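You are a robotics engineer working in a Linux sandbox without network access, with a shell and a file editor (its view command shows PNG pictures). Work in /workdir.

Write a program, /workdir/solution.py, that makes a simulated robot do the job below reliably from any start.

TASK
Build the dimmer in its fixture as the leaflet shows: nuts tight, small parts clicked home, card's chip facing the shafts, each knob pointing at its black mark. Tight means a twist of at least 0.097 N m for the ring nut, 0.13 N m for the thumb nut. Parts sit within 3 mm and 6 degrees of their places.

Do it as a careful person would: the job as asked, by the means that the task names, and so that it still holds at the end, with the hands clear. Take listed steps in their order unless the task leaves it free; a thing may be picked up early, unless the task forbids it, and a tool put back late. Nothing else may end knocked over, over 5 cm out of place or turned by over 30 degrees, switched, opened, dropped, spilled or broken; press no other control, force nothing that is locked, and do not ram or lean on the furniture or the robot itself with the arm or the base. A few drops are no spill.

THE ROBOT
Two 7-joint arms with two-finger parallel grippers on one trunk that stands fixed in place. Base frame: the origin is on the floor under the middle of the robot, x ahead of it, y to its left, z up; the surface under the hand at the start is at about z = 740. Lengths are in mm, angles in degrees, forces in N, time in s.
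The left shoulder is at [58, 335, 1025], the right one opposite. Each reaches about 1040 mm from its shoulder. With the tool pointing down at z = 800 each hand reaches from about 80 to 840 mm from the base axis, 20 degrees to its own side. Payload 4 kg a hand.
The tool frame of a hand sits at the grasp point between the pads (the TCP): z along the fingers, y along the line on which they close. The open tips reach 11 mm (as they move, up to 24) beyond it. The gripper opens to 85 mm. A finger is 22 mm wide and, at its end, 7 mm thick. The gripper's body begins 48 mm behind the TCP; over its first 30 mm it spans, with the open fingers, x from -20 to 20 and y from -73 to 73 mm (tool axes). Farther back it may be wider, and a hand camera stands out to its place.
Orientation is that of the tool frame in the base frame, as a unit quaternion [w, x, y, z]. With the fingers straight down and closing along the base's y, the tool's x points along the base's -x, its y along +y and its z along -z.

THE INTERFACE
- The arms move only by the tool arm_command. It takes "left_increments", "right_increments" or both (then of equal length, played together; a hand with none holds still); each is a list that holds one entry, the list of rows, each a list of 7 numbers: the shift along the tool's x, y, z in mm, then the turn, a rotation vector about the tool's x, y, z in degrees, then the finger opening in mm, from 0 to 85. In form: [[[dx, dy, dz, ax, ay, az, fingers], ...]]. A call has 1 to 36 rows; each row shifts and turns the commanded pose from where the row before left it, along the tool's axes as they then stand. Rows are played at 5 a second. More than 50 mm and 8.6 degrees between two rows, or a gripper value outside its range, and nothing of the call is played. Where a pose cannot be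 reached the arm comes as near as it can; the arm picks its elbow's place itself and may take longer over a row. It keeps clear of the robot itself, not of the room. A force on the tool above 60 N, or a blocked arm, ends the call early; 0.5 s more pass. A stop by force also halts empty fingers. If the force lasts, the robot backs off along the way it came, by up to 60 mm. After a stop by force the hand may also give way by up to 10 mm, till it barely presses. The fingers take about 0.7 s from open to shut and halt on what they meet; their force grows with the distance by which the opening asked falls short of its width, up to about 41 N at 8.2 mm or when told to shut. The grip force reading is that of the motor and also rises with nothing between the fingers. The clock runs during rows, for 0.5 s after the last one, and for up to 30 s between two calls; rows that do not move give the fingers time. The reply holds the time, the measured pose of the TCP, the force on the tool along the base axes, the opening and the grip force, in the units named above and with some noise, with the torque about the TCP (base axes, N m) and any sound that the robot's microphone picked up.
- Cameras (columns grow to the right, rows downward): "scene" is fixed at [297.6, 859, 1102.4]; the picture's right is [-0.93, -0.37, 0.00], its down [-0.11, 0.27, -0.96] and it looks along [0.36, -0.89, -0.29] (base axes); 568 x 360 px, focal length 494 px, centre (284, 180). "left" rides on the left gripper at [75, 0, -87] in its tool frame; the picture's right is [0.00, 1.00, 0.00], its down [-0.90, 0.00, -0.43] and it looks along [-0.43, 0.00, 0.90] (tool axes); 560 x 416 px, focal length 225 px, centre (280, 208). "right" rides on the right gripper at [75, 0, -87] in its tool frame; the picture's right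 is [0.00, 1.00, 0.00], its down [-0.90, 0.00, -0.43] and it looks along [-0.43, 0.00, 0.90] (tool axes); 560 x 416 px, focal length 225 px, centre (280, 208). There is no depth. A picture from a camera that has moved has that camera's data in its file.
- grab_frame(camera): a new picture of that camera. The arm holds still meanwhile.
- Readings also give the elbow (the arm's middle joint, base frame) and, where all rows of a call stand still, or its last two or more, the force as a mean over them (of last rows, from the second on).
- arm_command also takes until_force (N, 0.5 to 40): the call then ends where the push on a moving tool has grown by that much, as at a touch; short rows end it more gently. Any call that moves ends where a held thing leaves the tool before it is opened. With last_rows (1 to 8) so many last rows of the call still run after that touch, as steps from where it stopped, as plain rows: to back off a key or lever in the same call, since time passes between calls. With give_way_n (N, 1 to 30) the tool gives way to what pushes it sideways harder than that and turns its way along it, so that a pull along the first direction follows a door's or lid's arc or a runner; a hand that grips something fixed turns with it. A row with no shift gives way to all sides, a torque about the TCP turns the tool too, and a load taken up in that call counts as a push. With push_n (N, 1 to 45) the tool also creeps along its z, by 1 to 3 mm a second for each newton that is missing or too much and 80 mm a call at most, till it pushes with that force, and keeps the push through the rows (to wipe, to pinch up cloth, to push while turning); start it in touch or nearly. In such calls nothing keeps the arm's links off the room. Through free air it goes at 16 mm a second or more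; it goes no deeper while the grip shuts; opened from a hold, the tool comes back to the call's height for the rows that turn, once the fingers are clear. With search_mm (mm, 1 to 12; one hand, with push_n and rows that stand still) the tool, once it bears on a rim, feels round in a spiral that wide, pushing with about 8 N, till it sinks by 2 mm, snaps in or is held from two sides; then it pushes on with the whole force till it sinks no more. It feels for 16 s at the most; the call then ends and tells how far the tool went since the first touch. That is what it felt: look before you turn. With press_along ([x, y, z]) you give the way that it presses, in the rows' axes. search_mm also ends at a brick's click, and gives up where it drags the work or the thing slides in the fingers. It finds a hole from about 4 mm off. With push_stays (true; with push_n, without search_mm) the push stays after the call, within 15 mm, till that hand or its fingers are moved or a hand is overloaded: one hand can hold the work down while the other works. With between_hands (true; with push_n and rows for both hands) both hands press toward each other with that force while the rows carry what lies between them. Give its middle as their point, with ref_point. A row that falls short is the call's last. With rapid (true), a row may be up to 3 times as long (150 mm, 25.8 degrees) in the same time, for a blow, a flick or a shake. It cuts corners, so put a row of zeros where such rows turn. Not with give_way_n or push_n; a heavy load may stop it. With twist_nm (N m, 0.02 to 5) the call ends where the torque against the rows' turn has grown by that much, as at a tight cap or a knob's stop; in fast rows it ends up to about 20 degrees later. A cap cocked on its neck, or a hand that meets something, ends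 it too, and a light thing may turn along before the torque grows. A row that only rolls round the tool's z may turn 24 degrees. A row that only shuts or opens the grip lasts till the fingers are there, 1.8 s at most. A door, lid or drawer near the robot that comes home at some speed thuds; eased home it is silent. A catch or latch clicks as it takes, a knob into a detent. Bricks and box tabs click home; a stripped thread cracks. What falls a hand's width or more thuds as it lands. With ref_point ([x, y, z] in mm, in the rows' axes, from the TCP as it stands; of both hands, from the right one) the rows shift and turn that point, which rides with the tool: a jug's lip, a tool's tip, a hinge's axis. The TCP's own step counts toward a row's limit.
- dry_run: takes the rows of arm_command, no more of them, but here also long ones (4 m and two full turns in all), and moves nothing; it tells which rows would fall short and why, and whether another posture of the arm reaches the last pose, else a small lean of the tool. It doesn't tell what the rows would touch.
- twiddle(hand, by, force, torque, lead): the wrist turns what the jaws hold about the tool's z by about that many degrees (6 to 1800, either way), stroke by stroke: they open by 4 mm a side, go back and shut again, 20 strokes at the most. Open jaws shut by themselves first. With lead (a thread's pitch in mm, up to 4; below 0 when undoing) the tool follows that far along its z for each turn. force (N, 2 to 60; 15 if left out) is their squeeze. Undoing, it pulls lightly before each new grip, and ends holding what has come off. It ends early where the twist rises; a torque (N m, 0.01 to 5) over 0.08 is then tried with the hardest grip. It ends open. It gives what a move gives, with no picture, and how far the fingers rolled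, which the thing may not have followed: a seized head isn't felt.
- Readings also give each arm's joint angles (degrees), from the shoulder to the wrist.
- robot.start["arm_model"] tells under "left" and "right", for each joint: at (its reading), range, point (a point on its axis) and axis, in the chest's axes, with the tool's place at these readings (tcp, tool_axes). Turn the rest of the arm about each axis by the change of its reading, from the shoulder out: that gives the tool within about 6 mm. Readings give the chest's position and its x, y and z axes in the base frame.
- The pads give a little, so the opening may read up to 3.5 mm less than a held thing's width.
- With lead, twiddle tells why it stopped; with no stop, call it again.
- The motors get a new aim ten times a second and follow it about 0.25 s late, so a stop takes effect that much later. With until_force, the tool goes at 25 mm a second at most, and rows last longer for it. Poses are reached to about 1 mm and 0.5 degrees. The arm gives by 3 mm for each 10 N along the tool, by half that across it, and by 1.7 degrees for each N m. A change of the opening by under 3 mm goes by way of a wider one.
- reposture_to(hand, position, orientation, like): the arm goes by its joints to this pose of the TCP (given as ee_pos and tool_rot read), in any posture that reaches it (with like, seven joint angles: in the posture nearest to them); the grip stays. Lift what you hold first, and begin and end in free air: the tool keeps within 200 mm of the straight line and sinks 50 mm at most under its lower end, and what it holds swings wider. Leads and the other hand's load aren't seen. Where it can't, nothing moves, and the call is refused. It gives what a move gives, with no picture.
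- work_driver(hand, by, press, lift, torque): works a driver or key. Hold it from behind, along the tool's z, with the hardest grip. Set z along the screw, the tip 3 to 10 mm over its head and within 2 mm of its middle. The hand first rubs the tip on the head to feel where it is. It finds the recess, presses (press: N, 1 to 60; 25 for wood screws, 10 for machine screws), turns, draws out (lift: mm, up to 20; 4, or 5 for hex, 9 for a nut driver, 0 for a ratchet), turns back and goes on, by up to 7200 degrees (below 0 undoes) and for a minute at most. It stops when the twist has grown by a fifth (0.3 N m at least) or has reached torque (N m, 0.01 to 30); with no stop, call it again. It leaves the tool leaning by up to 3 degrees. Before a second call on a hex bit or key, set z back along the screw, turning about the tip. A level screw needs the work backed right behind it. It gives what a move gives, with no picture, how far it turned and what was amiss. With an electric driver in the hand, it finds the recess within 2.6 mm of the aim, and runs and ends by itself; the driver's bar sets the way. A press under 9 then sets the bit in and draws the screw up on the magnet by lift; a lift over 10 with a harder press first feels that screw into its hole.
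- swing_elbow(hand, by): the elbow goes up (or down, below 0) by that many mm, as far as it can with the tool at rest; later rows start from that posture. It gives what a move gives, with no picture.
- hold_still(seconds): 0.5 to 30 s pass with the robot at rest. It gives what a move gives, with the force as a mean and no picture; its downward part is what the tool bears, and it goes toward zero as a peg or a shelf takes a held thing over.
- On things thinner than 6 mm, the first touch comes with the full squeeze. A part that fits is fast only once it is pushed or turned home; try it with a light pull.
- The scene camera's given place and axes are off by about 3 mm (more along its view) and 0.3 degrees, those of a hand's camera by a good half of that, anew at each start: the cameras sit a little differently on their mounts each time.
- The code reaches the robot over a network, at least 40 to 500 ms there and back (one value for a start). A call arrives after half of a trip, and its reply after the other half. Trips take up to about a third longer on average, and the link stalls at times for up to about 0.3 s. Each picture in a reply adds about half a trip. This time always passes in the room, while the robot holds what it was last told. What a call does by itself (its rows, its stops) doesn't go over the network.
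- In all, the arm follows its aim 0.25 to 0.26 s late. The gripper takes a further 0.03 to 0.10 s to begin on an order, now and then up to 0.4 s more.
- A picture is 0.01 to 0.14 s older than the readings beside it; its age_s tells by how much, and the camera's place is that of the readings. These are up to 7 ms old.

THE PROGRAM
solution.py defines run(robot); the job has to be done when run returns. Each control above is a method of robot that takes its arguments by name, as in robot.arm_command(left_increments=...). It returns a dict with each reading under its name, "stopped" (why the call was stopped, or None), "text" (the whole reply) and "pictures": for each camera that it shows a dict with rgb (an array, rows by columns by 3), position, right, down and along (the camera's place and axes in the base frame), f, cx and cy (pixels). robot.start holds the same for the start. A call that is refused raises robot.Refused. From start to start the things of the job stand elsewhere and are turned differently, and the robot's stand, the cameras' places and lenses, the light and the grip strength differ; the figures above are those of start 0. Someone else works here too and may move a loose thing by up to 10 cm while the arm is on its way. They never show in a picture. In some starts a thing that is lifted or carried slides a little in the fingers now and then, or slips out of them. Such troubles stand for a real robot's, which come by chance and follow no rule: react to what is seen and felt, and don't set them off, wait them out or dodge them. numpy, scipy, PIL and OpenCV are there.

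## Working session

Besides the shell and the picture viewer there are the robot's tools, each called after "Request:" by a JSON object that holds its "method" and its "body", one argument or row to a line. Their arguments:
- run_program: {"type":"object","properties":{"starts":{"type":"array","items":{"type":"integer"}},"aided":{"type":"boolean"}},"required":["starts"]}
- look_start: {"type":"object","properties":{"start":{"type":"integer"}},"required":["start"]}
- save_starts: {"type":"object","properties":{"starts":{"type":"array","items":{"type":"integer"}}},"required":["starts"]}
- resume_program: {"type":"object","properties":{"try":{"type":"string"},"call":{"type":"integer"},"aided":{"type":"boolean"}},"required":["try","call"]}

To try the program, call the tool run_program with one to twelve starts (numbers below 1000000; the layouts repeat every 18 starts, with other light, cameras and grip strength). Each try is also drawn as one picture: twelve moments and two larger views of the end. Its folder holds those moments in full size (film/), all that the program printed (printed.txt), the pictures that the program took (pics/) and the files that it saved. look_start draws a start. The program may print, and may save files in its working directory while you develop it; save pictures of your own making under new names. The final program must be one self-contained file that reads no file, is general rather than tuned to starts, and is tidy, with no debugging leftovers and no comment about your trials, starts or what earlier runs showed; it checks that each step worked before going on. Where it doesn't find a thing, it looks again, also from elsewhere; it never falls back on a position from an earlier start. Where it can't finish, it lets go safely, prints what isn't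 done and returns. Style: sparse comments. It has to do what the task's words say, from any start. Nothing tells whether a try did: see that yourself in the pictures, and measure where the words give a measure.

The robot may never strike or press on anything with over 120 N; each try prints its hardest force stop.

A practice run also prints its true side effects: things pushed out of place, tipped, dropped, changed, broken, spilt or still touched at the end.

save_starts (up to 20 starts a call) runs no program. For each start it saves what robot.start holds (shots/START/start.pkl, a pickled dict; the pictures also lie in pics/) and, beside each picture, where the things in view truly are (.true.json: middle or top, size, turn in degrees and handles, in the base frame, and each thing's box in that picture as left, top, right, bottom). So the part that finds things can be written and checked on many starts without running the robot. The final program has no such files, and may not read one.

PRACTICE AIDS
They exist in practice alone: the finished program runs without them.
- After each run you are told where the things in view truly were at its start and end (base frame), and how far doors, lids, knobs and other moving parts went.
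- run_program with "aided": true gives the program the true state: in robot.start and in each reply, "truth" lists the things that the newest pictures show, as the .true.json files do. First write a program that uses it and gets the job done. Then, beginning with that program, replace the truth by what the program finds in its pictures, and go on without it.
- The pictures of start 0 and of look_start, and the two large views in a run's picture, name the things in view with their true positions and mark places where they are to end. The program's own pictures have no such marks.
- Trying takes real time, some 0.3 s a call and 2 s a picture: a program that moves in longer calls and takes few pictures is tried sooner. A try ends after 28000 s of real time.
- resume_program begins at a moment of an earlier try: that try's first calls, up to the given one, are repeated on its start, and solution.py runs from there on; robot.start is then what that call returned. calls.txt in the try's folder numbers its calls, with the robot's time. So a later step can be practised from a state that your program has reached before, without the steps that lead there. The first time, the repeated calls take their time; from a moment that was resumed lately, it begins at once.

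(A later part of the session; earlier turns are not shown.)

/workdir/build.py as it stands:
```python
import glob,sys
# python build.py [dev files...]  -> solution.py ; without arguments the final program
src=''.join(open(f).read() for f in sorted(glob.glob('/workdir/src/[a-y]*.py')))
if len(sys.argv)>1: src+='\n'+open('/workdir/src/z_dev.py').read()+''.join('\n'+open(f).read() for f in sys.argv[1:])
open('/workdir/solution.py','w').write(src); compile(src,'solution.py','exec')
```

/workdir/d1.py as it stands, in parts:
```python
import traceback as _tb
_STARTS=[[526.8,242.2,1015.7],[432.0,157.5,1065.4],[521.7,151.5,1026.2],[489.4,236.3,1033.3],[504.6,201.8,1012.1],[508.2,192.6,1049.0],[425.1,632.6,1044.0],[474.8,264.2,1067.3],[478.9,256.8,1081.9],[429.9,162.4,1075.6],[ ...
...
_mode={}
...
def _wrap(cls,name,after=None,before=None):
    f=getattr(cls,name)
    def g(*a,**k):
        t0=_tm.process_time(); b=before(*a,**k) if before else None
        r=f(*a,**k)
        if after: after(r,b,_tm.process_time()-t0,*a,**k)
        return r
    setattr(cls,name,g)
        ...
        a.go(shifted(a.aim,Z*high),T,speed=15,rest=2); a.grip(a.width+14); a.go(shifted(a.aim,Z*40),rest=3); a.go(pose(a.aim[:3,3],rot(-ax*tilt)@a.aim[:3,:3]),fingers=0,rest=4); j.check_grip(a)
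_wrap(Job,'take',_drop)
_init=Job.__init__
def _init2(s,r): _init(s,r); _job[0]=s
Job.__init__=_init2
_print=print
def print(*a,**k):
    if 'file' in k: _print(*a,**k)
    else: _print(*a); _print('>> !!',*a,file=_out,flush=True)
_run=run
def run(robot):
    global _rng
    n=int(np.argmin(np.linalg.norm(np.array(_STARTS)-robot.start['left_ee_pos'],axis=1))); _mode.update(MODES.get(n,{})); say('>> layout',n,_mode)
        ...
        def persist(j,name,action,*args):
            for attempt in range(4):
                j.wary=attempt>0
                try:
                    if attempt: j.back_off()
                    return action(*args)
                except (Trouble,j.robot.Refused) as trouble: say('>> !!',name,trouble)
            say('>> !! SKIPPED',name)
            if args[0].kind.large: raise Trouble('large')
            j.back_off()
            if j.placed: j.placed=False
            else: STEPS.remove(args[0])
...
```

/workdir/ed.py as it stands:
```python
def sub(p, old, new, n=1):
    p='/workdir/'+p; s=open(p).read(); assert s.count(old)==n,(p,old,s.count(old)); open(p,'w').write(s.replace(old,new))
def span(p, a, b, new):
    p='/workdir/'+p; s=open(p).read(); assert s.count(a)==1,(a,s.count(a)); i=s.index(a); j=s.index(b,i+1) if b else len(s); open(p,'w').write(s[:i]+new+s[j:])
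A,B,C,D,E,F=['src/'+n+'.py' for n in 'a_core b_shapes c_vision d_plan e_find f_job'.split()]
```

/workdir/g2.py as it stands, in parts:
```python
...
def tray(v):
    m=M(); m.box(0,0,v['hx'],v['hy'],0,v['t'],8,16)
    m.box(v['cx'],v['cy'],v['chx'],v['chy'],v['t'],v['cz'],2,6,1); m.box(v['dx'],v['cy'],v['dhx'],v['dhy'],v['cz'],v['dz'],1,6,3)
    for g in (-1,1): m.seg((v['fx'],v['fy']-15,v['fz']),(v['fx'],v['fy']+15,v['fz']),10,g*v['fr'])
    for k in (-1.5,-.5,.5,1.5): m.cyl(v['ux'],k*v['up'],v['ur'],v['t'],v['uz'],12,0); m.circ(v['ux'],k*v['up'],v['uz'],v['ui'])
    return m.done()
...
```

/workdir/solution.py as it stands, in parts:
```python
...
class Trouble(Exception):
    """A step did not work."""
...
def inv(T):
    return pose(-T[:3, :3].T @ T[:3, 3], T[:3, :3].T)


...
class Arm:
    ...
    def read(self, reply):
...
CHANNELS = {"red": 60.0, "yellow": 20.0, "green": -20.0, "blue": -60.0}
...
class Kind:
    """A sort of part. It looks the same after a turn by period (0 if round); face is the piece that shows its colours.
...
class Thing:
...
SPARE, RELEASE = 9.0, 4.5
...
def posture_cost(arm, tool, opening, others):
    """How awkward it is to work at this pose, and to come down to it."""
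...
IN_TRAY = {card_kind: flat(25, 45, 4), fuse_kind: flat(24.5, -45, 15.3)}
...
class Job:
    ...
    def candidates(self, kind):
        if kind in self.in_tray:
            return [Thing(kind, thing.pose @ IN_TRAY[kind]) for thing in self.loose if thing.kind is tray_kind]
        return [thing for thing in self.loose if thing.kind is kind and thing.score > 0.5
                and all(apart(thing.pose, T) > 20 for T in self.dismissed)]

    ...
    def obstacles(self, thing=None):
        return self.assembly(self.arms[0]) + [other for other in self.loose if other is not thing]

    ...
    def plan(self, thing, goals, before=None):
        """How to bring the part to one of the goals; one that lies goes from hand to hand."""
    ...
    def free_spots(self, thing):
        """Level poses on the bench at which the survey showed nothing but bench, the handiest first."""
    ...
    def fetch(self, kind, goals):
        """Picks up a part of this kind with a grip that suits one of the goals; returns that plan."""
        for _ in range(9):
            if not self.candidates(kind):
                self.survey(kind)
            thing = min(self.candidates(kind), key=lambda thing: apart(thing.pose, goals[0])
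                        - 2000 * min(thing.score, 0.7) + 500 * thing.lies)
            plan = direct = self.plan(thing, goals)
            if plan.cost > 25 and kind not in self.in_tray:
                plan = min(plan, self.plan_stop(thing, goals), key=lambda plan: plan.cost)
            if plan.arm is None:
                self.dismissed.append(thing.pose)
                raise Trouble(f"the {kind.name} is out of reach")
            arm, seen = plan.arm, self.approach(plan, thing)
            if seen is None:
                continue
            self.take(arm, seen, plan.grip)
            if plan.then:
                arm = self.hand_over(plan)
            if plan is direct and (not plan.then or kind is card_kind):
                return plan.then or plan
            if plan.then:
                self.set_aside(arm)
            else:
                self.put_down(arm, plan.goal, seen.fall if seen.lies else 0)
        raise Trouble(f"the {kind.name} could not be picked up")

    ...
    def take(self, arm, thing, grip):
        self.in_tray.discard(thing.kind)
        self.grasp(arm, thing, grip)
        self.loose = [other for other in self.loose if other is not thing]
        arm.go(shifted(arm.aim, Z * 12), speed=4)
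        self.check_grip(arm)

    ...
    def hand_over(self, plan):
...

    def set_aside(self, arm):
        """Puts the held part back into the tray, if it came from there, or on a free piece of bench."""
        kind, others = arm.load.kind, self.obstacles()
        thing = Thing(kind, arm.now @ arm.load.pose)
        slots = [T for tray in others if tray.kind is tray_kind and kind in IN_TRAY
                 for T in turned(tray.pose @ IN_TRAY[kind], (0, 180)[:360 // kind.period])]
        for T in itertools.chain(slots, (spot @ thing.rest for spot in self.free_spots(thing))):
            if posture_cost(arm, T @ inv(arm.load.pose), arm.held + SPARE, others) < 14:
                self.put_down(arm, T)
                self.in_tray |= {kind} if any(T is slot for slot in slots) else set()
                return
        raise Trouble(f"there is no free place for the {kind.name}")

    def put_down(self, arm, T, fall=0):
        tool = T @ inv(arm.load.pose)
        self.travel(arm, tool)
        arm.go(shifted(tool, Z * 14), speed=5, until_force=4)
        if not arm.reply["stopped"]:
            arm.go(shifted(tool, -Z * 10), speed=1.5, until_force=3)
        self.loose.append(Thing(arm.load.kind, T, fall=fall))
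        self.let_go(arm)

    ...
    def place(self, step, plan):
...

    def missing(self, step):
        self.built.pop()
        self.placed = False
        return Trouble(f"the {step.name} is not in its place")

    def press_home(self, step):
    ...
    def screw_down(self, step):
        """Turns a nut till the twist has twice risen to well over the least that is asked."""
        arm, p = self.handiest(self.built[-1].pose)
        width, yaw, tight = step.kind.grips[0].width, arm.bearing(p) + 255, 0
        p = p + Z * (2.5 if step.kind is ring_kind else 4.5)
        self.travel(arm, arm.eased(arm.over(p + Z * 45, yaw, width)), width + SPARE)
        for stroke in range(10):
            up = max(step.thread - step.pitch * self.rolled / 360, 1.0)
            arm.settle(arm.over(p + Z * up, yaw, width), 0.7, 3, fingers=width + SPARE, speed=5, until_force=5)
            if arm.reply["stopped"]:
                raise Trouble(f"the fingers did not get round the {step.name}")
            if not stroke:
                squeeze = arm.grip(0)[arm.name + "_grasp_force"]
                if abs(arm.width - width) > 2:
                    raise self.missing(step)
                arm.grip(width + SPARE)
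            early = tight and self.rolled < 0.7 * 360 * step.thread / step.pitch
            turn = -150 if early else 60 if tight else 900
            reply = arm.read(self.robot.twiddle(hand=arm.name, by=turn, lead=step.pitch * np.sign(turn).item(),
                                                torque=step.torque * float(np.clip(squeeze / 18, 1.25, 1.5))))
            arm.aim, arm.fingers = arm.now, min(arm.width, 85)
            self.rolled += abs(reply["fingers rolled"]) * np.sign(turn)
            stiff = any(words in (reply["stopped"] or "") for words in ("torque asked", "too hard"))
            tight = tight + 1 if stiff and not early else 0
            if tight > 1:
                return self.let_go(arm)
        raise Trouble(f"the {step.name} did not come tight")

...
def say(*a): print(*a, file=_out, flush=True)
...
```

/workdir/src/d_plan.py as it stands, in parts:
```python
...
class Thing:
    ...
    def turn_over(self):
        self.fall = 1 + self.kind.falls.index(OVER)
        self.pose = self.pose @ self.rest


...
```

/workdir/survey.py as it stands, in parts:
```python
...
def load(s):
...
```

```bash
cd /workdir && cat > p4.py <<'E'
from ed import *
sub(F,'''            self.take(arm, seen, plan.grip)
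            if plan.then:
                arm = self.hand_over(plan)
            if plan is direct and (not plan.then or kind is card_kind):
                return plan.then or plan
            if plan.then:
                self.set_aside(arm)
            else:
                self.put_down(arm, plan.goal)
''','''            # A fuse that fell back may lie askew on its holder; it shows well only on the bench.
            unsure = kind is fuse_kind and kind in self.in_tray and self.wary
            self.take(arm, seen, plan.grip)
            if plan.then:
                arm = self.hand_over(plan)
            if unsure or plan.then and kind is not card_kind:
                self.set_aside(arm)
            elif plan is direct:
                return plan.then or plan
            else:
                self.put_down(arm, plan.goal)
''')
span(F,'    def set_aside(self, arm):','    def put_down','''    def set_aside(self, arm):
        """Puts the held part on a free piece of bench, or the upright card back into its slot."""
        thing, others = Thing(arm.load.kind, arm.now @ arm.load.pose, fall=arm.load.fall), self.obstacles()
        slotted = thing.kind is card_kind and not thing.fall
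        slots = [tray.pose @ IN_TRAY[card_kind] for tray in others if tray.kind is tray_kind and slotted]
        for T in itertools.chain(slots, (spot @ thing.rest for spot in self.free_spots(thing))):
            if posture_cost(arm, T @ inv(arm.load.pose), arm.held + SPARE, others) < 14:
                self.put_down(arm, T)
                self.in_tray |= {card_kind} if any(T is slot for slot in slots) else set()
                return
        raise Trouble(f"there is no free place for the {thing.kind.name}")

''')
sub(F,'''    def missing(self, step):
        self.built.pop()
        self.placed = False
        return Trouble(f"the {step.name} is not in its place")
''','''    def unplace(self):
        self.built.pop()
        self.placed = False
''')
sub(F,'''                    raise self.missing(step)
''','''                    self.unplace()
                    raise Trouble(f"the {step.name} is not on its thread")
''')
sub(F,'''                self.missing(step)
                self.place(step, plan)''','''                self.unplace()
                self.place(step, plan)''')
sub(F,'''                raise self.missing(step)
''','''                self.unplace()
                raise Trouble(f"the {step.name} is not in its place")
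''')
sub('d1.py',"_wrap(Job,'take',_drop)","""_wrap(Job,'take',_drop)
def _flip(j,kind,goals):
    if kind is ring_kind and _mode.pop('flip',0):
        for t in j.candidates(kind): j.upturned.append(t.pose); t.turn_over()
        _mode['flipping']=1
def _flipped(r,b,dt,j,p):
    if _mode.pop('flipping',0): j.upturned=[]; j.loose=[t for t in j.loose if t.kind is not ring_kind]
_wrap(Job,'fetch',before=_flip); _wrap(Job,'hand_over',_flipped)""")
sub('d1.py',"""                except (Trouble,j.robot.Refused) as trouble: say('>> !!',name,trouble)""","""                except (Trouble,j.robot.Refused) as trouble: say('>> !!',name,trouble)
                except Exception: say('>> CRASH',_tb.format_exc())""")
sub('d1.py',"""    else: _print(*a); _print('>> !!',*a,file=_out,flush=True)""","""    else:
        _print(*a); _print('>> !!',*a,file=_out,flush=True)
        e=_sys.exc_info()[1]
        if e is not None and not isinstance(e,Trouble): say('>> CRASH',_tb.format_exc())""")
sub('d1.py',"import traceback as _tb","import traceback as _tb, sys as _sys")
E
python p4.py; cat > m20.py <<'E'
def _m(cols,p,**kw):
    keys=['relay','card','thumb','ring',cols[0]+' lens',cols[1]+' lens',cols[0]+' knob',cols[1]+' knob','fuse']
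    skip=['right thumb']+[c+' channel' for c in CHANNELS if c!=cols[2]]+[c+w for c in cols[2:] for w in(' lens',' knob')]
    return {'skip':skip,'loose':1,'drop':{k:q for k,q in zip(keys,p) if q},**kw}
MODES={0:_m(['red','yellow','green','blue'],[(30,40),(0,30),(40,60),(45,60),(40,50),None,(55,60),None,(0,25)]),
       9:_m(['blue','red','yellow','green'],[(30,60),(30,40),(45,70),None,(50,50),None,(55,60),None,(15,30)],flip=1),
       13:_m(['red','green','blue','yellow'],[(45,50),(0,70),(55,70),(40,90),(55,70),None,(45,70),None,(0,30)]),
       7:{'skip':('lens','right thumb','red channel','green channel','blue channel'),'misaim':[0,0,0,0,0,0,-40,12,-7]}}
E
python lint.py 2>&1 | grep -v "unused local" | head; python build.py d1.py m20.py && python -c "
import ast;ast.parse(open('solution.py').read())"
```

```text
undefined self in top
undefined thing in top
unused globals {'_rng', 'MARK', 'DOME', '_os'}
attrs on own objects not defined set()
long 805 121
long 840 121
long 1081 124
long 1429 123
long 1585 122
long 1804 150
```

Request:
{"method": "run_program", "body": {
  "starts": [1,2,3,4,6,8,10,16,0,9,13,7],
  "aided": true
}}

```text
start 1: the program ran to its end; ended at 2150 s after 462 calls; force stops 0; side effects: none; picture: runs/020_start1/film.png
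truly, at the start (base frame, mm): dimmer board middle [786.0, 139.0, 764.0], turned 6.0 degrees; dimmer cover middle [784.0, -100.0, 755.0], turned 54.0 degrees; blue relay middle [801.0, -315.0, 749.0], turned -5.0 degrees; red driver card middle [664.0, -235.0, 753.0], turned -90.0 degrees; ceramic fuse middle [665.0, -325.0, 755.0], turned -90.0 degrees; ring nut middle [634.0, 344.0, 744.0], turned 133.0 degrees; red knob middle [747.0, 209.0, 749.0], turned -99.0 degrees; red lamp lens middle [531.0, -22.0, 749.0], turned 157.0 degrees; ring nut middle [486.0, 202.0, 744.0], turned -97.0 degrees; yellow knob middle [604.0, 303.0, 749.0], turned -22.0 degrees; yellow lamp lens middle [519.0, 40.0, 749.0], turned -8.0 degrees; ring nut middle [627.0, 239.0, 744.0], turned -142.0 degrees; green knob middle [676.0, 218.0, 749.0], turned 32.0 degrees; green lamp lens middle [488.0, 59.0, 749.0], turned 145.0 degrees; ring nut middle [597.0, 194.0, 744.0], turned -171.0 degrees; blue knob middle [671.0, 290.0, 749.0], turned -105.0 degrees
truly, at the end (base frame, mm): dimmer cover middle [640.0, -10.0, 769.0], turned -90.0 degrees; red knob middle [630.0, 50.0, 804.0], turned -89.0 degrees; red lamp lens middle [658.0, 50.0, 787.0], turned 157.0 degrees; ring nut middle [630.0, -30.0, 789.0], turned -105.0 degrees; yellow knob middle [630.0, 10.0, 804.0], turned -90.0 degrees; yellow lamp lens middle [658.0, 10.0, 787.0], turned -8.0 degrees; ring nut middle [630.0, 10.0, 789.0], turned -151.0 degrees; green knob middle [630.0, -30.0, 804.0], turned -89.0 degrees; green lamp lens middle [658.0, -30.0, 787.0], turned 144.0 degrees; ring nut middle [630.0, 50.0, 789.0], turned 178.0 degrees; blue knob middle [630.0, -70.0, 804.0], turned -90.0 degrees; blue lamp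 lens middle [658.0, -70.0, 787.0], turned 86.0 degrees; thumb nut middle [640.0, 90.0, 790.0], turned 105.0 degrees; thumb nut middle [640.0, -110.0, 790.0], turned -54.0 degrees; lead box middle [565.0, -525.0, 760.0], turned -2.0 degrees; blue lid middle [655.0, 535.0, 757.0], turned -90.0 degrees

start 2: the program ran to its end; ended at 2221 s after 510 calls; force stops 0; side effects: none; picture: runs/020_start2/film.png
truly, at the start (base frame, mm): dimmer board middle [721.0, 240.0, 764.0], turned -69.0 degrees; dimmer cover middle [770.0, -68.0, 755.0], turned -72.0 degrees; blue relay middle [469.0, 78.0, 749.0], turned 60.0 degrees; red driver card middle [664.0, -285.0, 753.0], turned -90.0 degrees; ceramic fuse middle [664.0, -375.0, 755.0], turned -90.0 degrees; ring nut middle [556.0, 279.0, 744.0], turned -37.0 degrees; red knob middle [521.0, 168.0, 749.0], turned 63.0 degrees; red lamp lens middle [879.0, -299.0, 749.0], turned 102.0 degrees; ring nut middle [584.0, 119.0, 744.0], turned -164.0 degrees; yellow knob middle [614.0, 311.0, 749.0], turned 148.0 degrees; yellow lamp lens middle [775.0, -315.0, 749.0], turned -156.0 degrees; ring nut middle [550.0, 113.0, 744.0], turned -87.0 degrees; green knob middle [726.0, 87.0, 749.0], turned 167.0 degrees; green lamp lens middle [520.0, -142.0, 749.0], turned -105.0 degrees; ring nut middle [507.0, 103.0, 744.0], turned -82.0 degrees; blue knob middle [575.0, 199.0, 749.0], turned -164.0 degrees
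truly, at the end (base frame, mm): dimmer board middle [640.0, -60.0, 785.0], turned -90.0 degrees; dimmer cover middle [641.0, -59.0, 769.0], turned -90.0 degrees; ring nut middle [630.0, -120.0, 789.0], turned -49.0 degrees; red lamp lens middle [659.0, 1.0, 787.0], turned 102.0 degrees; yellow knob middle [630.0, -40.0, 804.0], turned -91.0 degrees; yellow lamp lens middle [659.0, -39.0, 787.0], turned -156.0 degrees; ring nut middle [630.0, -40.0, 789.0], turned -99.0 degrees; green knob middle [630.0, -80.0, 804.0], turned -91.0 degrees; green lamp lens middle [659.0, -79.0, 787.0], turned -105.0 degrees; blue knob middle [630.0, -120.0, 804.0], turned -90.0 degrees; blue lamp lens middle [659.0, -119.0, 787.0], turned -1.0 degrees; thumb nut middle [640.0, -160.0, 790.0], turned 108.0 degrees; lead box middle [565.0, -575.0, 760.0], turned -2.0 degrees; blue lid middle [655.0, 485.0, 757.0], turned -90.0 degrees; potentiometer box middle [555.0, -670.0, 765.0], turned 3.0 degrees; nut box middle [715.0, -580.0, 756.0], turned 4.0 degrees

start 3: the program ran to its end; ended at 2206 s after 521 calls; force stops 0; side effects: none; picture: runs/020_start3/film.png
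truly, at the start (base frame, mm): dimmer board middle [879.0, 247.0, 764.0], turned -35.0 degrees; dimmer cover middle [898.0, -93.0, 755.0], turned -73.0 degrees; blue relay middle [647.0, -53.0, 749.0], turned 161.0 degrees; red driver card middle [764.0, -235.0, 753.0], turned -90.0 degrees; ceramic fuse middle [764.0, -325.0, 755.0], turned -90.0 degrees; ring nut middle [726.0, 282.0, 744.0], turned 6.0 degrees; red knob middle [671.0, 180.0, 749.0], turned 99.0 degrees; red lamp lens middle [598.0, -399.0, 749.0], turned 0.0 degrees; ring nut middle [710.0, 344.0, 744.0], turned -112.0 degrees; yellow knob middle [784.0, 346.0, 749.0], turned -24.0 degrees; yellow lamp lens middle [578.0, -343.0, 749.0], turned -117.0 degrees; ring nut middle [682.0, 231.0, 744.0], turned -88.0 degrees; green knob middle [666.0, 4.0, 749.0], turned 134.0 degrees; green lamp lens middle [634.0, 76.0, 749.0], turned 168.0 degrees; ring nut middle [584.0, 109.0, 744.0], turned -89.0 degrees; blue knob middle [643.0, 268.0, 749.0], turned -96.0 degrees
truly, at the end (base frame, mm): dimmer board middle [740.0, -10.0, 785.0], turned -90.0 degrees; dimmer cover middle [740.0, -9.0, 769.0], turned -90.0 degrees; red knob middle [730.0, 50.0, 804.0], turned -91.0 degrees; ring nut middle [729.0, -70.0, 789.0], turned -126.0 degrees; yellow knob middle [730.0, 10.0, 804.0], turned -90.0 degrees; yellow lamp lens middle [758.0, 11.0, 787.0], turned -118.0 degrees; green knob middle [730.0, -30.0, 804.0], turned -90.0 degrees; green lamp lens middle [758.0, -29.0, 787.0], turned 166.0 degrees; blue knob middle [729.0, -70.0, 804.0], turned -90.0 degrees; blue lamp lens middle [757.0, -69.0, 787.0], turned 102.0 degrees; thumb nut middle [740.0, -110.0, 790.0], turned 87.0 degrees; thumb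 nut middle [740.0, 90.0, 790.0], turned 27.0 degrees; lead box middle [665.0, -525.0, 760.0], turned -2.0 degrees; blue lid middle [755.0, 535.0, 757.0], turned -90.0 degrees; potentiometer box middle [655.0, -620.0, 765.0], turned 3.0 degrees; nut box middle [815.0, -530.0, 756.0], turned 4.0 degrees

start 4: the program ran to its end; ended at 3252 s after 621 calls; force stops 0; side effects: none; picture: runs/020_start4/film.png
truly, at the start (base frame, mm): dimmer board middle [850.0, 329.0, 764.0], turned -124.0 degrees; dimmer cover middle [803.0, -161.0, 755.0], turned -80.0 degrees; blue relay middle [583.0, -134.0, 749.0], turned 86.0 degrees; red driver card middle [714.0, -235.0, 753.0], turned -90.0 degrees; ceramic fuse middle [714.0, -325.0, 755.0], turned -90.0 degrees; ring nut middle [562.0, 273.0, 744.0], turned 34.0 degrees; red knob middle [812.0, 159.0, 749.0], turned -128.0 degrees; red lamp lens middle [621.0, -190.0, 749.0], turned -50.0 degrees; ring nut middle [557.0, 222.0, 744.0], turned 101.0 degrees; yellow knob middle [690.0, 338.0, 749.0], turned -156.0 degrees; yellow lamp lens middle [605.0, 24.0, 749.0], turned 74.0 degrees; ring nut middle [529.0, 114.0, 744.0], turned 22.0 degrees; green knob middle [736.0, 185.0, 749.0], turned 19.0 degrees; green lamp lens middle [582.0, -50.0, 749.0], turned -16.0 degrees; ring nut middle [689.0, 222.0, 744.0], turned -75.0 degrees; blue knob middle [714.0, 265.0, 749.0], turned -108.0 degrees
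truly, at the end (base frame, mm): dimmer board middle [690.0, -10.0, 785.0], turned -90.0 degrees; dimmer cover middle [691.0, -10.0, 769.0], turned -90.0 degrees; ring nut middle [566.0, -50.0, 744.0], turned 168.0 degrees; red knob middle [812.0, 159.0, 749.0], turned -128.0 degrees; red lamp lens middle [621.0, -190.0, 749.0], turned -50.0 degrees; ring nut middle [680.0, -30.0, 789.0], turned 86.0 degrees; yellow knob middle [690.0, 338.0, 749.0], turned -156.0 degrees; yellow lamp lens middle [605.0, 24.0, 749.0], turned 74.0 degrees; ring nut middle [680.0, 50.0, 789.0], turned 8.0 degrees; green knob middle [736.0, 185.0, 749.0], turned 19.0 degrees; green lamp lens middle [589.0, -40.0, 746.0], turned -28.0 degrees; ring nut middle [680.0, 10.0, 789.0], turned -86.0 degrees; blue knob middle [714.0, 265.0, 749.0], turned -108.0 degrees; blue lamp lens middle [560.0, -210.0, 749.0], turned -13.0 degrees; lead box middle [615.0, -525.0, 760.0], turned -2.0 degrees; blue lid middle [705.0, 535.0, 757.0], turned -90.0 degrees
relay: the fingers closed to 0.0 mm on the relay
right thumb nut: the right thumb nut did not come tight
right thumb nut: the right thumb nut did not come tight
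ring nut of the blue channel: the ring nut of the blue channel slid over its thread: it is upside down
ring nut of the blue channel: the ring nut of the blue channel slid over its thread: it is upside down
ring nut of the blue channel: the fingers closed to 0.2 mm on the ring nut
ring nut of the blue channel: the fingers closed to 0.1 mm on the ring nut
ring nut of the blue channel: the fingers closed to 0.2 mm on the ring nut
ring nut of the blue channel: the fingers closed to 0.2 mm on the ring nut
gave up on the ring nut of the blue channel; not done: ring nut of the blue channel, red lens, yellow lens, green lens, blue lens, red knob, yellow knob, green knob, blue knob

start 6: the program ran to its end; ended at 2352 s after 525 calls; force stops 0; side effects: none; picture: runs/020_start6/film.png
truly, at the start (base frame, mm): dimmer board middle [839.0, 82.0, 764.0], turned -57.0 degrees; dimmer cover middle [816.0, -150.0, 755.0], turned 83.0 degrees; blue relay middle [612.0, -238.0, 749.0], turned 59.0 degrees; red driver card middle [714.0, -285.0, 753.0], turned -90.0 degrees; ring nut middle [537.0, 151.0, 744.0], turned -79.0 degrees; red knob middle [616.0, 182.0, 749.0], turned -56.0 degrees; red lamp lens middle [575.0, -80.0, 749.0], turned 165.0 degrees; ring nut middle [725.0, 250.0, 744.0], turned -123.0 degrees; yellow knob middle [761.0, 303.0, 749.0], turned 142.0 degrees; ring nut middle [732.0, 211.0, 744.0], turned -115.0 degrees; green knob middle [691.0, 143.0, 749.0], turned -154.0 degrees; green lamp lens middle [571.0, -285.0, 749.0], turned 45.0 degrees; ring nut middle [586.0, 14.0, 744.0], turned 160.0 degrees; blue knob middle [739.0, 133.0, 749.0], turned 1.0 degrees; blue lamp lens middle [610.0, -316.0, 749.0], turned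 -144.0 degrees; thumb nut middle [556.0, 274.0, 746.0], turned 14.0 degrees
truly, at the end (base frame, mm): dimmer board middle [690.0, -61.0, 785.0], turned -90.0 degrees; dimmer cover middle [690.0, -61.0, 769.0], turned -90.0 degrees; ring nut middle [680.0, -41.0, 789.0], turned -97.0 degrees; red lamp lens middle [708.0, -1.0, 787.0], turned 161.0 degrees; ring nut middle [680.0, -121.0, 789.0], turned -136.0 degrees; yellow knob middle [680.0, -41.0, 804.0], turned -91.0 degrees; yellow lamp lens middle [708.0, -41.0, 787.0], turned 162.0 degrees; green knob middle [680.0, -81.0, 804.0], turned -90.0 degrees; green lamp lens middle [708.0, -81.0, 787.0], turned 46.0 degrees; blue knob middle [680.0, -121.0, 804.0], turned -89.0 degrees; blue lamp lens middle [708.0, -121.0, 787.0], turned -143.0 degrees; thumb nut middle [690.0, -160.0, 790.0], turned -17.0 degrees; lead box middle [615.0, -575.0, 760.0], turned -2.0 degrees; blue lid middle [705.0, 485.0, 757.0], turned -90.0 degrees; potentiometer box middle [605.0, -670.0, 765.0], turned 3.0 degrees; nut box middle [765.0, -580.0, 756.0], turned 4.0 degrees
relay: the fingers closed to 0.0 mm on the relay

start 8: the program ran to its end; ended at 2284 s after 498 calls; force stops 0; side effects: none; picture: runs/020_start8/film.png
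truly, at the start (base frame, mm): dimmer board middle [822.0, 297.0, 764.0], turned -100.0 degrees; dimmer cover middle [797.0, 49.0, 755.0], turned -86.0 degrees; blue relay middle [488.0, 36.0, 749.0], turned 67.0 degrees; red driver card middle [664.0, -185.0, 753.0], turned -90.0 degrees; ceramic fuse middle [664.0, -275.0, 755.0], turned -90.0 degrees; ring nut middle [505.0, 317.0, 744.0], turned -129.0 degrees; red knob middle [723.0, 274.0, 749.0], turned 113.0 degrees; red lamp lens middle [545.0, -107.0, 749.0], turned -14.0 degrees; ring nut middle [653.0, 254.0, 744.0], turned -101.0 degrees; yellow knob middle [677.0, 384.0, 749.0], turned -26.0 degrees; yellow lamp lens middle [563.0, 2.0, 749.0], turned 30.0 degrees; ring nut middle [580.0, 255.0, 744.0], turned -78.0 degrees; green knob middle [724.0, 155.0, 749.0], turned -167.0 degrees; green lamp lens middle [498.0, -61.0, 749.0], turned 91.0 degrees; ring nut middle [492.0, 124.0, 744.0], turned -142.0 degrees; blue knob middle [743.0, 363.0, 749.0], turned -131.0 degrees
truly, at the end (base frame, mm): dimmer cover middle [641.0, 40.0, 769.0], turned -90.0 degrees; red knob middle [630.0, 100.0, 804.0], turned -90.0 degrees; red lamp lens middle [659.0, 100.0, 787.0], turned -14.0 degrees; ring nut middle [630.0, 60.0, 789.0], turned -117.0 degrees; yellow knob middle [630.0, 60.0, 804.0], turned -90.0 degrees; yellow lamp lens middle [659.0, 60.0, 787.0], turned 31.0 degrees; green knob middle [630.0, 20.0, 804.0], turned -90.0 degrees; green lamp lens middle [659.0, 20.0, 787.0], turned 77.0 degrees; ring nut middle [630.0, 100.0, 789.0], turned -156.0 degrees; blue knob middle [630.0, -20.0, 804.0], turned -91.0 degrees; blue lamp lens middle [659.0, -20.0, 787.0], turned -67.0 degrees; thumb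 nut middle [640.0, 139.0, 790.0], turned 157.0 degrees; thumb nut middle [640.0, -61.0, 790.0], turned 170.0 degrees; lead box middle [565.0, -475.0, 760.0], turned -2.0 degrees; blue lid middle [655.0, 585.0, 757.0], turned -90.0 degrees; potentiometer box middle [555.0, -570.0, 765.0], turned 3.0 degrees

start 10: the program ran to its end; ended at 2292 s after 497 calls; force stops 0; side effects: none; picture: runs/020_start10/film.png
truly, at the start (base frame, mm): dimmer board middle [773.0, 160.0, 764.0], turned 53.0 degrees; dimmer cover middle [778.0, -176.0, 755.0], turned 87.0 degrees; blue relay middle [534.0, -299.0, 749.0], turned -127.0 degrees; red driver card middle [664.0, -285.0, 753.0], turned -90.0 degrees; ceramic fuse middle [664.0, -375.0, 755.0], turned -90.0 degrees; ring nut middle [479.0, 229.0, 744.0], turned 109.0 degrees; red knob middle [601.0, 122.0, 749.0], turned -62.0 degrees; red lamp lens middle [512.0, -366.0, 749.0], turned 10.0 degrees; ring nut middle [532.0, 121.0, 744.0], turned -86.0 degrees; yellow knob middle [569.0, 192.0, 749.0], turned -135.0 degrees; yellow lamp lens middle [494.0, -115.0, 749.0], turned -93.0 degrees; ring nut middle [474.0, 80.0, 744.0], turned -35.0 degrees; green knob middle [675.0, 156.0, 749.0], turned 10.0 degrees; green lamp lens middle [511.0, -10.0, 749.0], turned 96.0 degrees; ring nut middle [553.0, 5.0, 744.0], turned -43.0 degrees; blue knob middle [669.0, 245.0, 749.0], turned -74.0 degrees
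truly, at the end (base frame, mm): dimmer board middle [640.0, -60.0, 785.0], turned -90.0 degrees; dimmer cover middle [641.0, -61.0, 769.0], turned -90.0 degrees; ring nut middle [630.0, -120.0, 789.0], turned 89.0 degrees; red knob middle [630.0, 0.0, 804.0], turned -90.0 degrees; ring nut middle [630.0, -40.0, 789.0], turned -103.0 degrees; yellow knob middle [630.0, -40.0, 804.0], turned -90.0 degrees; green knob middle [630.0, -80.0, 804.0], turned -90.0 degrees; green lamp lens middle [659.0, -81.0, 787.0], turned 96.0 degrees; blue knob middle [630.0, -120.0, 804.0], turned -90.0 degrees; blue lamp lens middle [659.0, -121.0, 787.0], turned 48.0 degrees; thumb nut middle [640.0, -160.0, 790.0], turned -132.0 degrees; lead box middle [565.0, -575.0, 760.0], turned -2.0 degrees; potentiometer box middle [555.0, -670.0, 765.0], turned 3.0 degrees; nut box middle [715.0, -580.0, 756.0], turned 4.0 degrees; knob box middle [710.0, -670.0, 762.0], turned -5.0 degrees; brown carton left bottom flap middle [560.0, -835.0, 748.0], turned to 0.0 degrees (shut 90.0, open 0.0)
truly, parts that move: brown carton left bottom flap turns from 90 (shut) to 0 (open) degrees: 0 at the start, 0 to 0 on the way, 0 at the end
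ring nut of the yellow channel: the ring nut slipped in the fingers or out of them

start 16: the program ran to its end; ended at 2110 s after 459 calls; force stops 0; side effects: none; picture: runs/020_start16/film.png
truly, at the start (base frame, mm): dimmer board middle [721.0, 233.0, 764.0], turned -104.0 degrees; dimmer cover middle [727.0, -65.0, 755.0], turned -92.0 degrees; blue relay middle [722.0, -247.0, 749.0], turned 88.0 degrees; red driver card middle [614.0, -285.0, 753.0], turned -90.0 degrees; ceramic fuse middle [614.0, -375.0, 755.0], turned -90.0 degrees; ring nut middle [457.0, 308.0, 744.0], turned 177.0 degrees; red knob middle [631.0, 145.0, 749.0], turned 165.0 degrees; red lamp lens middle [456.0, -276.0, 749.0], turned -93.0 degrees; ring nut middle [603.0, 275.0, 744.0], turned 48.0 degrees; yellow knob middle [559.0, 265.0, 749.0], turned -1.0 degrees; yellow lamp lens middle [763.0, -232.0, 749.0], turned -16.0 degrees; ring nut middle [430.0, 122.0, 744.0], turned 71.0 degrees; green knob middle [585.0, 149.0, 749.0], turned 12.0 degrees; green lamp lens middle [538.0, -469.0, 749.0], turned 16.0 degrees; ring nut middle [499.0, 41.0, 744.0], turned 0.0 degrees; blue knob middle [583.0, 196.0, 749.0], turned -95.0 degrees
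truly, at the end (base frame, mm): dimmer board middle [589.0, -60.0, 785.0], turned -90.0 degrees; dimmer cover middle [589.0, -60.0, 769.0], turned -90.0 degrees; ring nut middle [579.0, -40.0, 789.0], turned 166.0 degrees; red knob middle [631.0, 145.0, 749.0], turned 165.0 degrees; red lamp lens middle [456.0, -276.0, 749.0], turned -93.0 degrees; ring nut middle [579.0, -80.0, 789.0], turned 36.0 degrees; yellow knob middle [559.0, 265.0, 749.0], turned -1.0 degrees; ring nut middle [579.0, 0.0, 789.0], turned 58.0 degrees; green knob middle [585.0, 149.0, 749.0], turned 12.0 degrees; green lamp lens middle [538.0, -469.0, 749.0], turned 16.0 degrees; ring nut middle [487.0, -188.0, 748.0], turned -126.0 degrees; blue knob middle [583.0, 196.0, 749.0], turned -95.0 degrees; blue lamp lens middle [500.0, -236.0, 749.0], turned 87.0 degrees; thumb nut middle [590.0, 40.0, 790.0], turned 30.0 degrees; thumb nut middle [590.0, -160.0, 790.0], turned 131.0 degrees; lead box middle [515.0, -575.0, 760.0], turned -2.0 degrees
ring nut of the red channel: the ring nut slipped in the fingers or out of them
ring nut of the red channel: the ring nut of the red channel slid over its thread: it is upside down
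ring nut of the blue channel: the fingers closed to 0.0 mm on the ring nut
ring nut of the blue channel: the fingers closed to 0.0 mm on the ring nut
ring nut of the blue channel: the fingers closed to 0.0 mm on the ring nut
ring nut of the blue channel: the fingers closed to 0.2 mm on the ring nut
ring nut of the blue channel: the fingers closed to 0.0 mm on the ring nut
ring nut of the blue channel: the ring nut slipped in the fingers or out of them
gave up on the ring nut of the blue channel; not done: ring nut of the blue channel, red lens, yellow lens, green lens, blue lens, red knob, yellow knob, green knob, blue knob

start 0: the program ran to its end; ended at 2628 s after 894 calls; force stops 0; side effects: none; picture: runs/020_start0/film.png
truly, at the start (base frame, mm): dimmer board middle [781.0, 231.0, 764.0], turned 49.0 degrees; dimmer cover middle [766.0, -4.0, 755.0], turned 91.0 degrees; blue relay middle [829.0, -111.0, 749.0], turned 87.0 degrees; red driver card middle [664.0, -235.0, 753.0], turned -90.0 degrees; ceramic fuse middle [664.0, -325.0, 755.0], turned -90.0 degrees; ring nut middle [669.0, 379.0, 744.0], turned -116.0 degrees; red knob middle [565.0, 186.0, 749.0], turned -22.0 degrees; red lamp lens middle [605.0, -415.0, 749.0], turned -179.0 degrees; ring nut middle [525.0, 273.0, 744.0], turned -61.0 degrees; yellow knob middle [848.0, 357.0, 749.0], turned 140.0 degrees; yellow lamp lens middle [535.0, 22.0, 749.0], turned -60.0 degrees; ring nut middle [510.0, 131.0, 744.0], turned -62.0 degrees; green knob middle [666.0, 192.0, 749.0], turned 24.0 degrees; green lamp lens middle [631.0, 128.0, 755.0], turned 157.0 degrees; ring nut middle [509.0, 62.0, 744.0], turned -36.0 degrees; blue knob middle [610.0, 200.0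, 749.0], turned 20.0 degrees
truly, at the end (base frame, mm): dimmer board middle [639.0, -10.0, 784.0], turned -90.0 degrees; dimmer cover middle [640.0, -11.0, 769.0], turned -90.0 degrees; ring nut middle [669.0, 379.0, 744.0], turned -116.0 degrees; red knob middle [519.0, -10.0, 758.0], turned 83.0 degrees; red lamp lens middle [658.0, 49.0, 787.0], turned -88.0 degrees; ring nut middle [525.0, 273.0, 744.0], turned -61.0 degrees; yellow knob middle [629.0, 10.0, 804.0], turned -90.0 degrees; yellow lamp lens middle [658.0, 9.0, 787.0], turned -59.0 degrees; ring nut middle [629.0, -30.0, 794.0], turned -62.0 degrees; green knob middle [666.0, 192.0, 749.0], turned 24.0 degrees; green lamp lens middle [631.0, 128.0, 755.0], turned 157.0 degrees; ring nut middle [519.0, -8.0, 744.0], turned 6.0 degrees; blue knob middle [610.0, 200.0, 749.0], turned 20.0 degrees; blue lamp lens middle [487.0, -304.0, 749.0], turned 173.0 degrees; thumb nut middle [589.0, 311.0, 746.0], turned 163.0 degrees; thumb nut middle [640.0, 90.0, 795.0], turned -95.0 degrees

start 9: the program ran to its end; ended at 1765 s after 667 calls; force stops 0; side effects: none; picture: runs/020_start9/film.png
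truly, at the start (base frame, mm): dimmer board middle [784.0, 286.0, 764.0], turned 37.0 degrees; dimmer cover middle [756.0, 56.0, 755.0], turned -72.0 degrees; blue relay middle [427.0, -27.0, 749.0], turned 80.0 degrees; red driver card middle [614.0, -235.0, 753.0], turned -90.0 degrees; ceramic fuse middle [614.0, -325.0, 755.0], turned -90.0 degrees; ring nut middle [482.0, 321.0, 744.0], turned 43.0 degrees; red knob middle [622.0, 185.0, 749.0], turned 19.0 degrees; red lamp lens middle [575.0, -322.0, 753.0], turned 65.0 degrees; ring nut middle [538.0, 208.0, 744.0], turned -118.0 degrees; yellow knob middle [664.0, 329.0, 749.0], turned -83.0 degrees; yellow lamp lens middle [673.0, -159.0, 749.0], turned 107.0 degrees; ring nut middle [556.0, 302.0, 744.0], turned -167.0 degrees; green knob middle [560.0, 162.0, 749.0], turned -154.0 degrees; green lamp lens middle [460.0, 6.0, 749.0], turned -56.0 degrees; ring nut middle [512.0, 145.0, 744.0], turned -34.0 degrees; blue knob middle [498.0, 252.0, 749.0], turned -107.0 degrees
truly, at the end (base frame, mm): dimmer board middle [591.0, -10.0, 784.0], turned -90.0 degrees; dimmer cover middle [590.0, -10.0, 769.0], turned -90.0 degrees; ring nut middle [482.0, 321.0, 744.0], turned 43.0 degrees; red knob middle [581.0, 50.0, 804.0], turned -90.0 degrees; red lamp lens middle [608.0, 50.0, 787.0], turned 65.0 degrees; ring nut middle [538.0, 208.0, 744.0], turned -118.0 degrees; yellow knob middle [664.0, 329.0, 749.0], turned -83.0 degrees; ring nut middle [556.0, 302.0, 744.0], turned -167.0 degrees; green knob middle [560.0, 162.0, 749.0], turned -154.0 degrees; green lamp lens middle [460.0, 6.0, 749.0], turned -56.0 degrees; blue knob middle [581.0, -70.0, 804.0], turned -90.0 degrees; thumb nut middle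 [428.0, 302.0, 746.0], turned 13.0 degrees; thumb nut middle [590.0, 90.0, 795.0], turned 179.0 degrees; lead box middle [515.0, -525.0, 760.0], turned -2.0 degrees; blue lid middle [605.0, 535.0, 757.0], turned -90.0 degrees; potentiometer box middle [505.0, -620.0, 765.0], turned 3.0 degrees

start 13: the program ran to its end; ended at 1880 s after 679 calls; force stops 0; side effects: none; picture: runs/020_start13/film.png
truly, at the start (base frame, mm): dimmer board middle [825.0, 303.0, 764.0], turned 75.0 degrees; dimmer cover middle [647.0, 79.0, 755.0], turned 99.0 degrees; blue relay middle [454.0, -257.0, 749.0], turned 120.0 degrees; red driver card middle [564.0, -185.0, 753.0], turned -90.0 degrees; ceramic fuse middle [564.0, -275.0, 755.0], turned -90.0 degrees; ring nut middle [616.0, 349.0, 744.0], turned -126.0 degrees; red knob middle [639.0, 276.0, 749.0], turned -175.0 degrees; red lamp lens middle [515.0, -253.0, 753.0], turned 116.0 degrees; ring nut middle [563.0, 286.0, 744.0], turned 127.0 degrees; yellow knob middle [679.0, 330.0, 749.0], turned 166.0 degrees; yellow lamp lens middle [419.0, -350.0, 749.0], turned -62.0 degrees; ring nut middle [462.0, 203.0, 744.0], turned 70.0 degrees; green knob middle [621.0, 223.0, 749.0], turned 91.0 degrees; green lamp lens middle [449.0, -78.0, 749.0], turned -12.0 degrees; ring nut middle [404.0, 72.0, 744.0], turned 65.0 degrees; blue knob middle [435.0, 311.0, 749.0], turned 10.0 degrees
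truly, at the end (base frame, mm): dimmer board middle [540.0, 40.0, 784.0], turned -90.0 degrees; dimmer cover middle [540.0, 40.0, 769.0], turned -90.0 degrees; blue relay middle [554.0, 80.0, 771.0], turned -90.0 degrees; red driver card middle [534.0, -135.0, 743.0], turned -147.0 degrees; ring nut middle [616.0, 349.0, 744.0], turned -126.0 degrees; red knob middle [639.0, 276.0, 749.0], turned -175.0 degrees; red lamp lens middle [454.0, -257.0, 746.0], turned 72.0 degrees; ring nut middle [563.0, 286.0, 744.0], turned 127.0 degrees; yellow knob middle [679.0, 330.0, 749.0], turned 166.0 degrees; yellow lamp lens middle [419.0, -350.0, 749.0], turned -62.0 degrees; ring nut middle [479.0, 144.0, 748.0], turned -9.0 degrees; green lamp lens middle [559.0, 20.0, 787.0], turned -7.0 degrees; blue knob middle [435.0, 311.0, 749.0], turned 10.0 degrees; lead box middle [465.0, -475.0, 760.0], turned -2.0 degrees; blue lid middle [555.0, 585.0, 757.0], turned -90.0 degrees; potentiometer box middle [455.0, -570.0, 765.0], turned 3.0 degrees

start 7: the program ran to its end; ended at 1185 s after 328 calls; force stops 0; side effects: none; picture: runs/020_start7/film.png
truly, at the start (base frame, mm): dimmer board middle [811.0, 154.0, 764.0], turned -46.0 degrees; dimmer cover middle [772.0, -162.0, 755.0], turned -89.0 degrees; blue relay middle [553.0, -69.0, 749.0], turned 37.0 degrees; red driver card middle [664.0, -185.0, 753.0], turned -90.0 degrees; ceramic fuse middle [664.0, -275.0, 755.0], turned -90.0 degrees; ring nut middle [608.0, 364.0, 744.0], turned 42.0 degrees; red knob middle [676.0, 282.0, 749.0], turned -54.0 degrees; red lamp lens middle [530.0, -252.0, 749.0], turned -13.0 degrees; ring nut middle [474.0, 223.0, 744.0], turned -116.0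 degrees; yellow knob middle [751.0, 361.0, 749.0], turned 32.0 degrees; ring nut middle [592.0, 300.0, 744.0], turned -56.0 degrees; green knob middle [675.0, 219.0, 749.0], turned -70.0 degrees; green lamp lens middle [492.0, -186.0, 749.0], turned -179.0 degrees; ring nut middle [575.0, 228.0, 744.0], turned 119.0 degrees; blue knob middle [779.0, 290.0, 749.0], turned -128.0 degrees; blue lamp lens middle [556.0, -202.0, 749.0], turned -134.0 degrees
truly, at the end (base frame, mm): dimmer board middle [511.0, 39.0, 784.0], turned 143.0 degrees; dimmer cover middle [512.0, 39.0, 768.0], turned 143.0 degrees; ring nut middle [608.0, 364.0, 744.0], turned 42.0 degrees; red knob middle [563.0, 11.0, 807.0], turned 142.0 degrees; red lamp lens middle [530.0, -252.0, 749.0], turned -13.0 degrees; ring nut middle [474.0, 223.0, 744.0], turned -116.0 degrees; yellow knob middle [531.0, 35.0, 805.0], turned 154.0 degrees; yellow lamp lens middle [856.0, -105.0, 749.0], turned 107.0 degrees; green knob middle [675.0, 219.0, 749.0], turned -70.0 degrees; green lamp lens middle [492.0, -186.0, 749.0], turned -179.0 degrees; blue knob middle [779.0, 290.0, 749.0], turned -128.0 degrees; blue lamp lens middle [556.0, -202.0, 749.0], turned -134.0 degrees; thumb nut middle [496.0, 319.0, 746.0], turned -53.0 degrees; thumb nut middle [590.0, -21.0, 795.0], turned 90.0 degrees; lead box middle [565.0, -475.0, 760.0], turned -2.0 degrees; blue lid middle [655.0, 585.0, 757.0], turned -90.0 degrees
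truly, parts that move: brown carton left bottom flap turns from 90 (shut) to 0 (open) degrees: 0 at the start, 0 to 0 on the way, 0 at the end
red knob: the red knob was -7 degrees off its mark
yellow knob: the yellow knob did not go into its place
yellow knob: the left hand did not get to its place: None
yellow knob: the yellow knob is out of reach
yellow knob: no yellow knob was found
yellow knob: the yellow knob is out of reach
yellow knob: no yellow knob was found
gave up on the yellow knob; not done: yellow knob, green knob, blue knob
```

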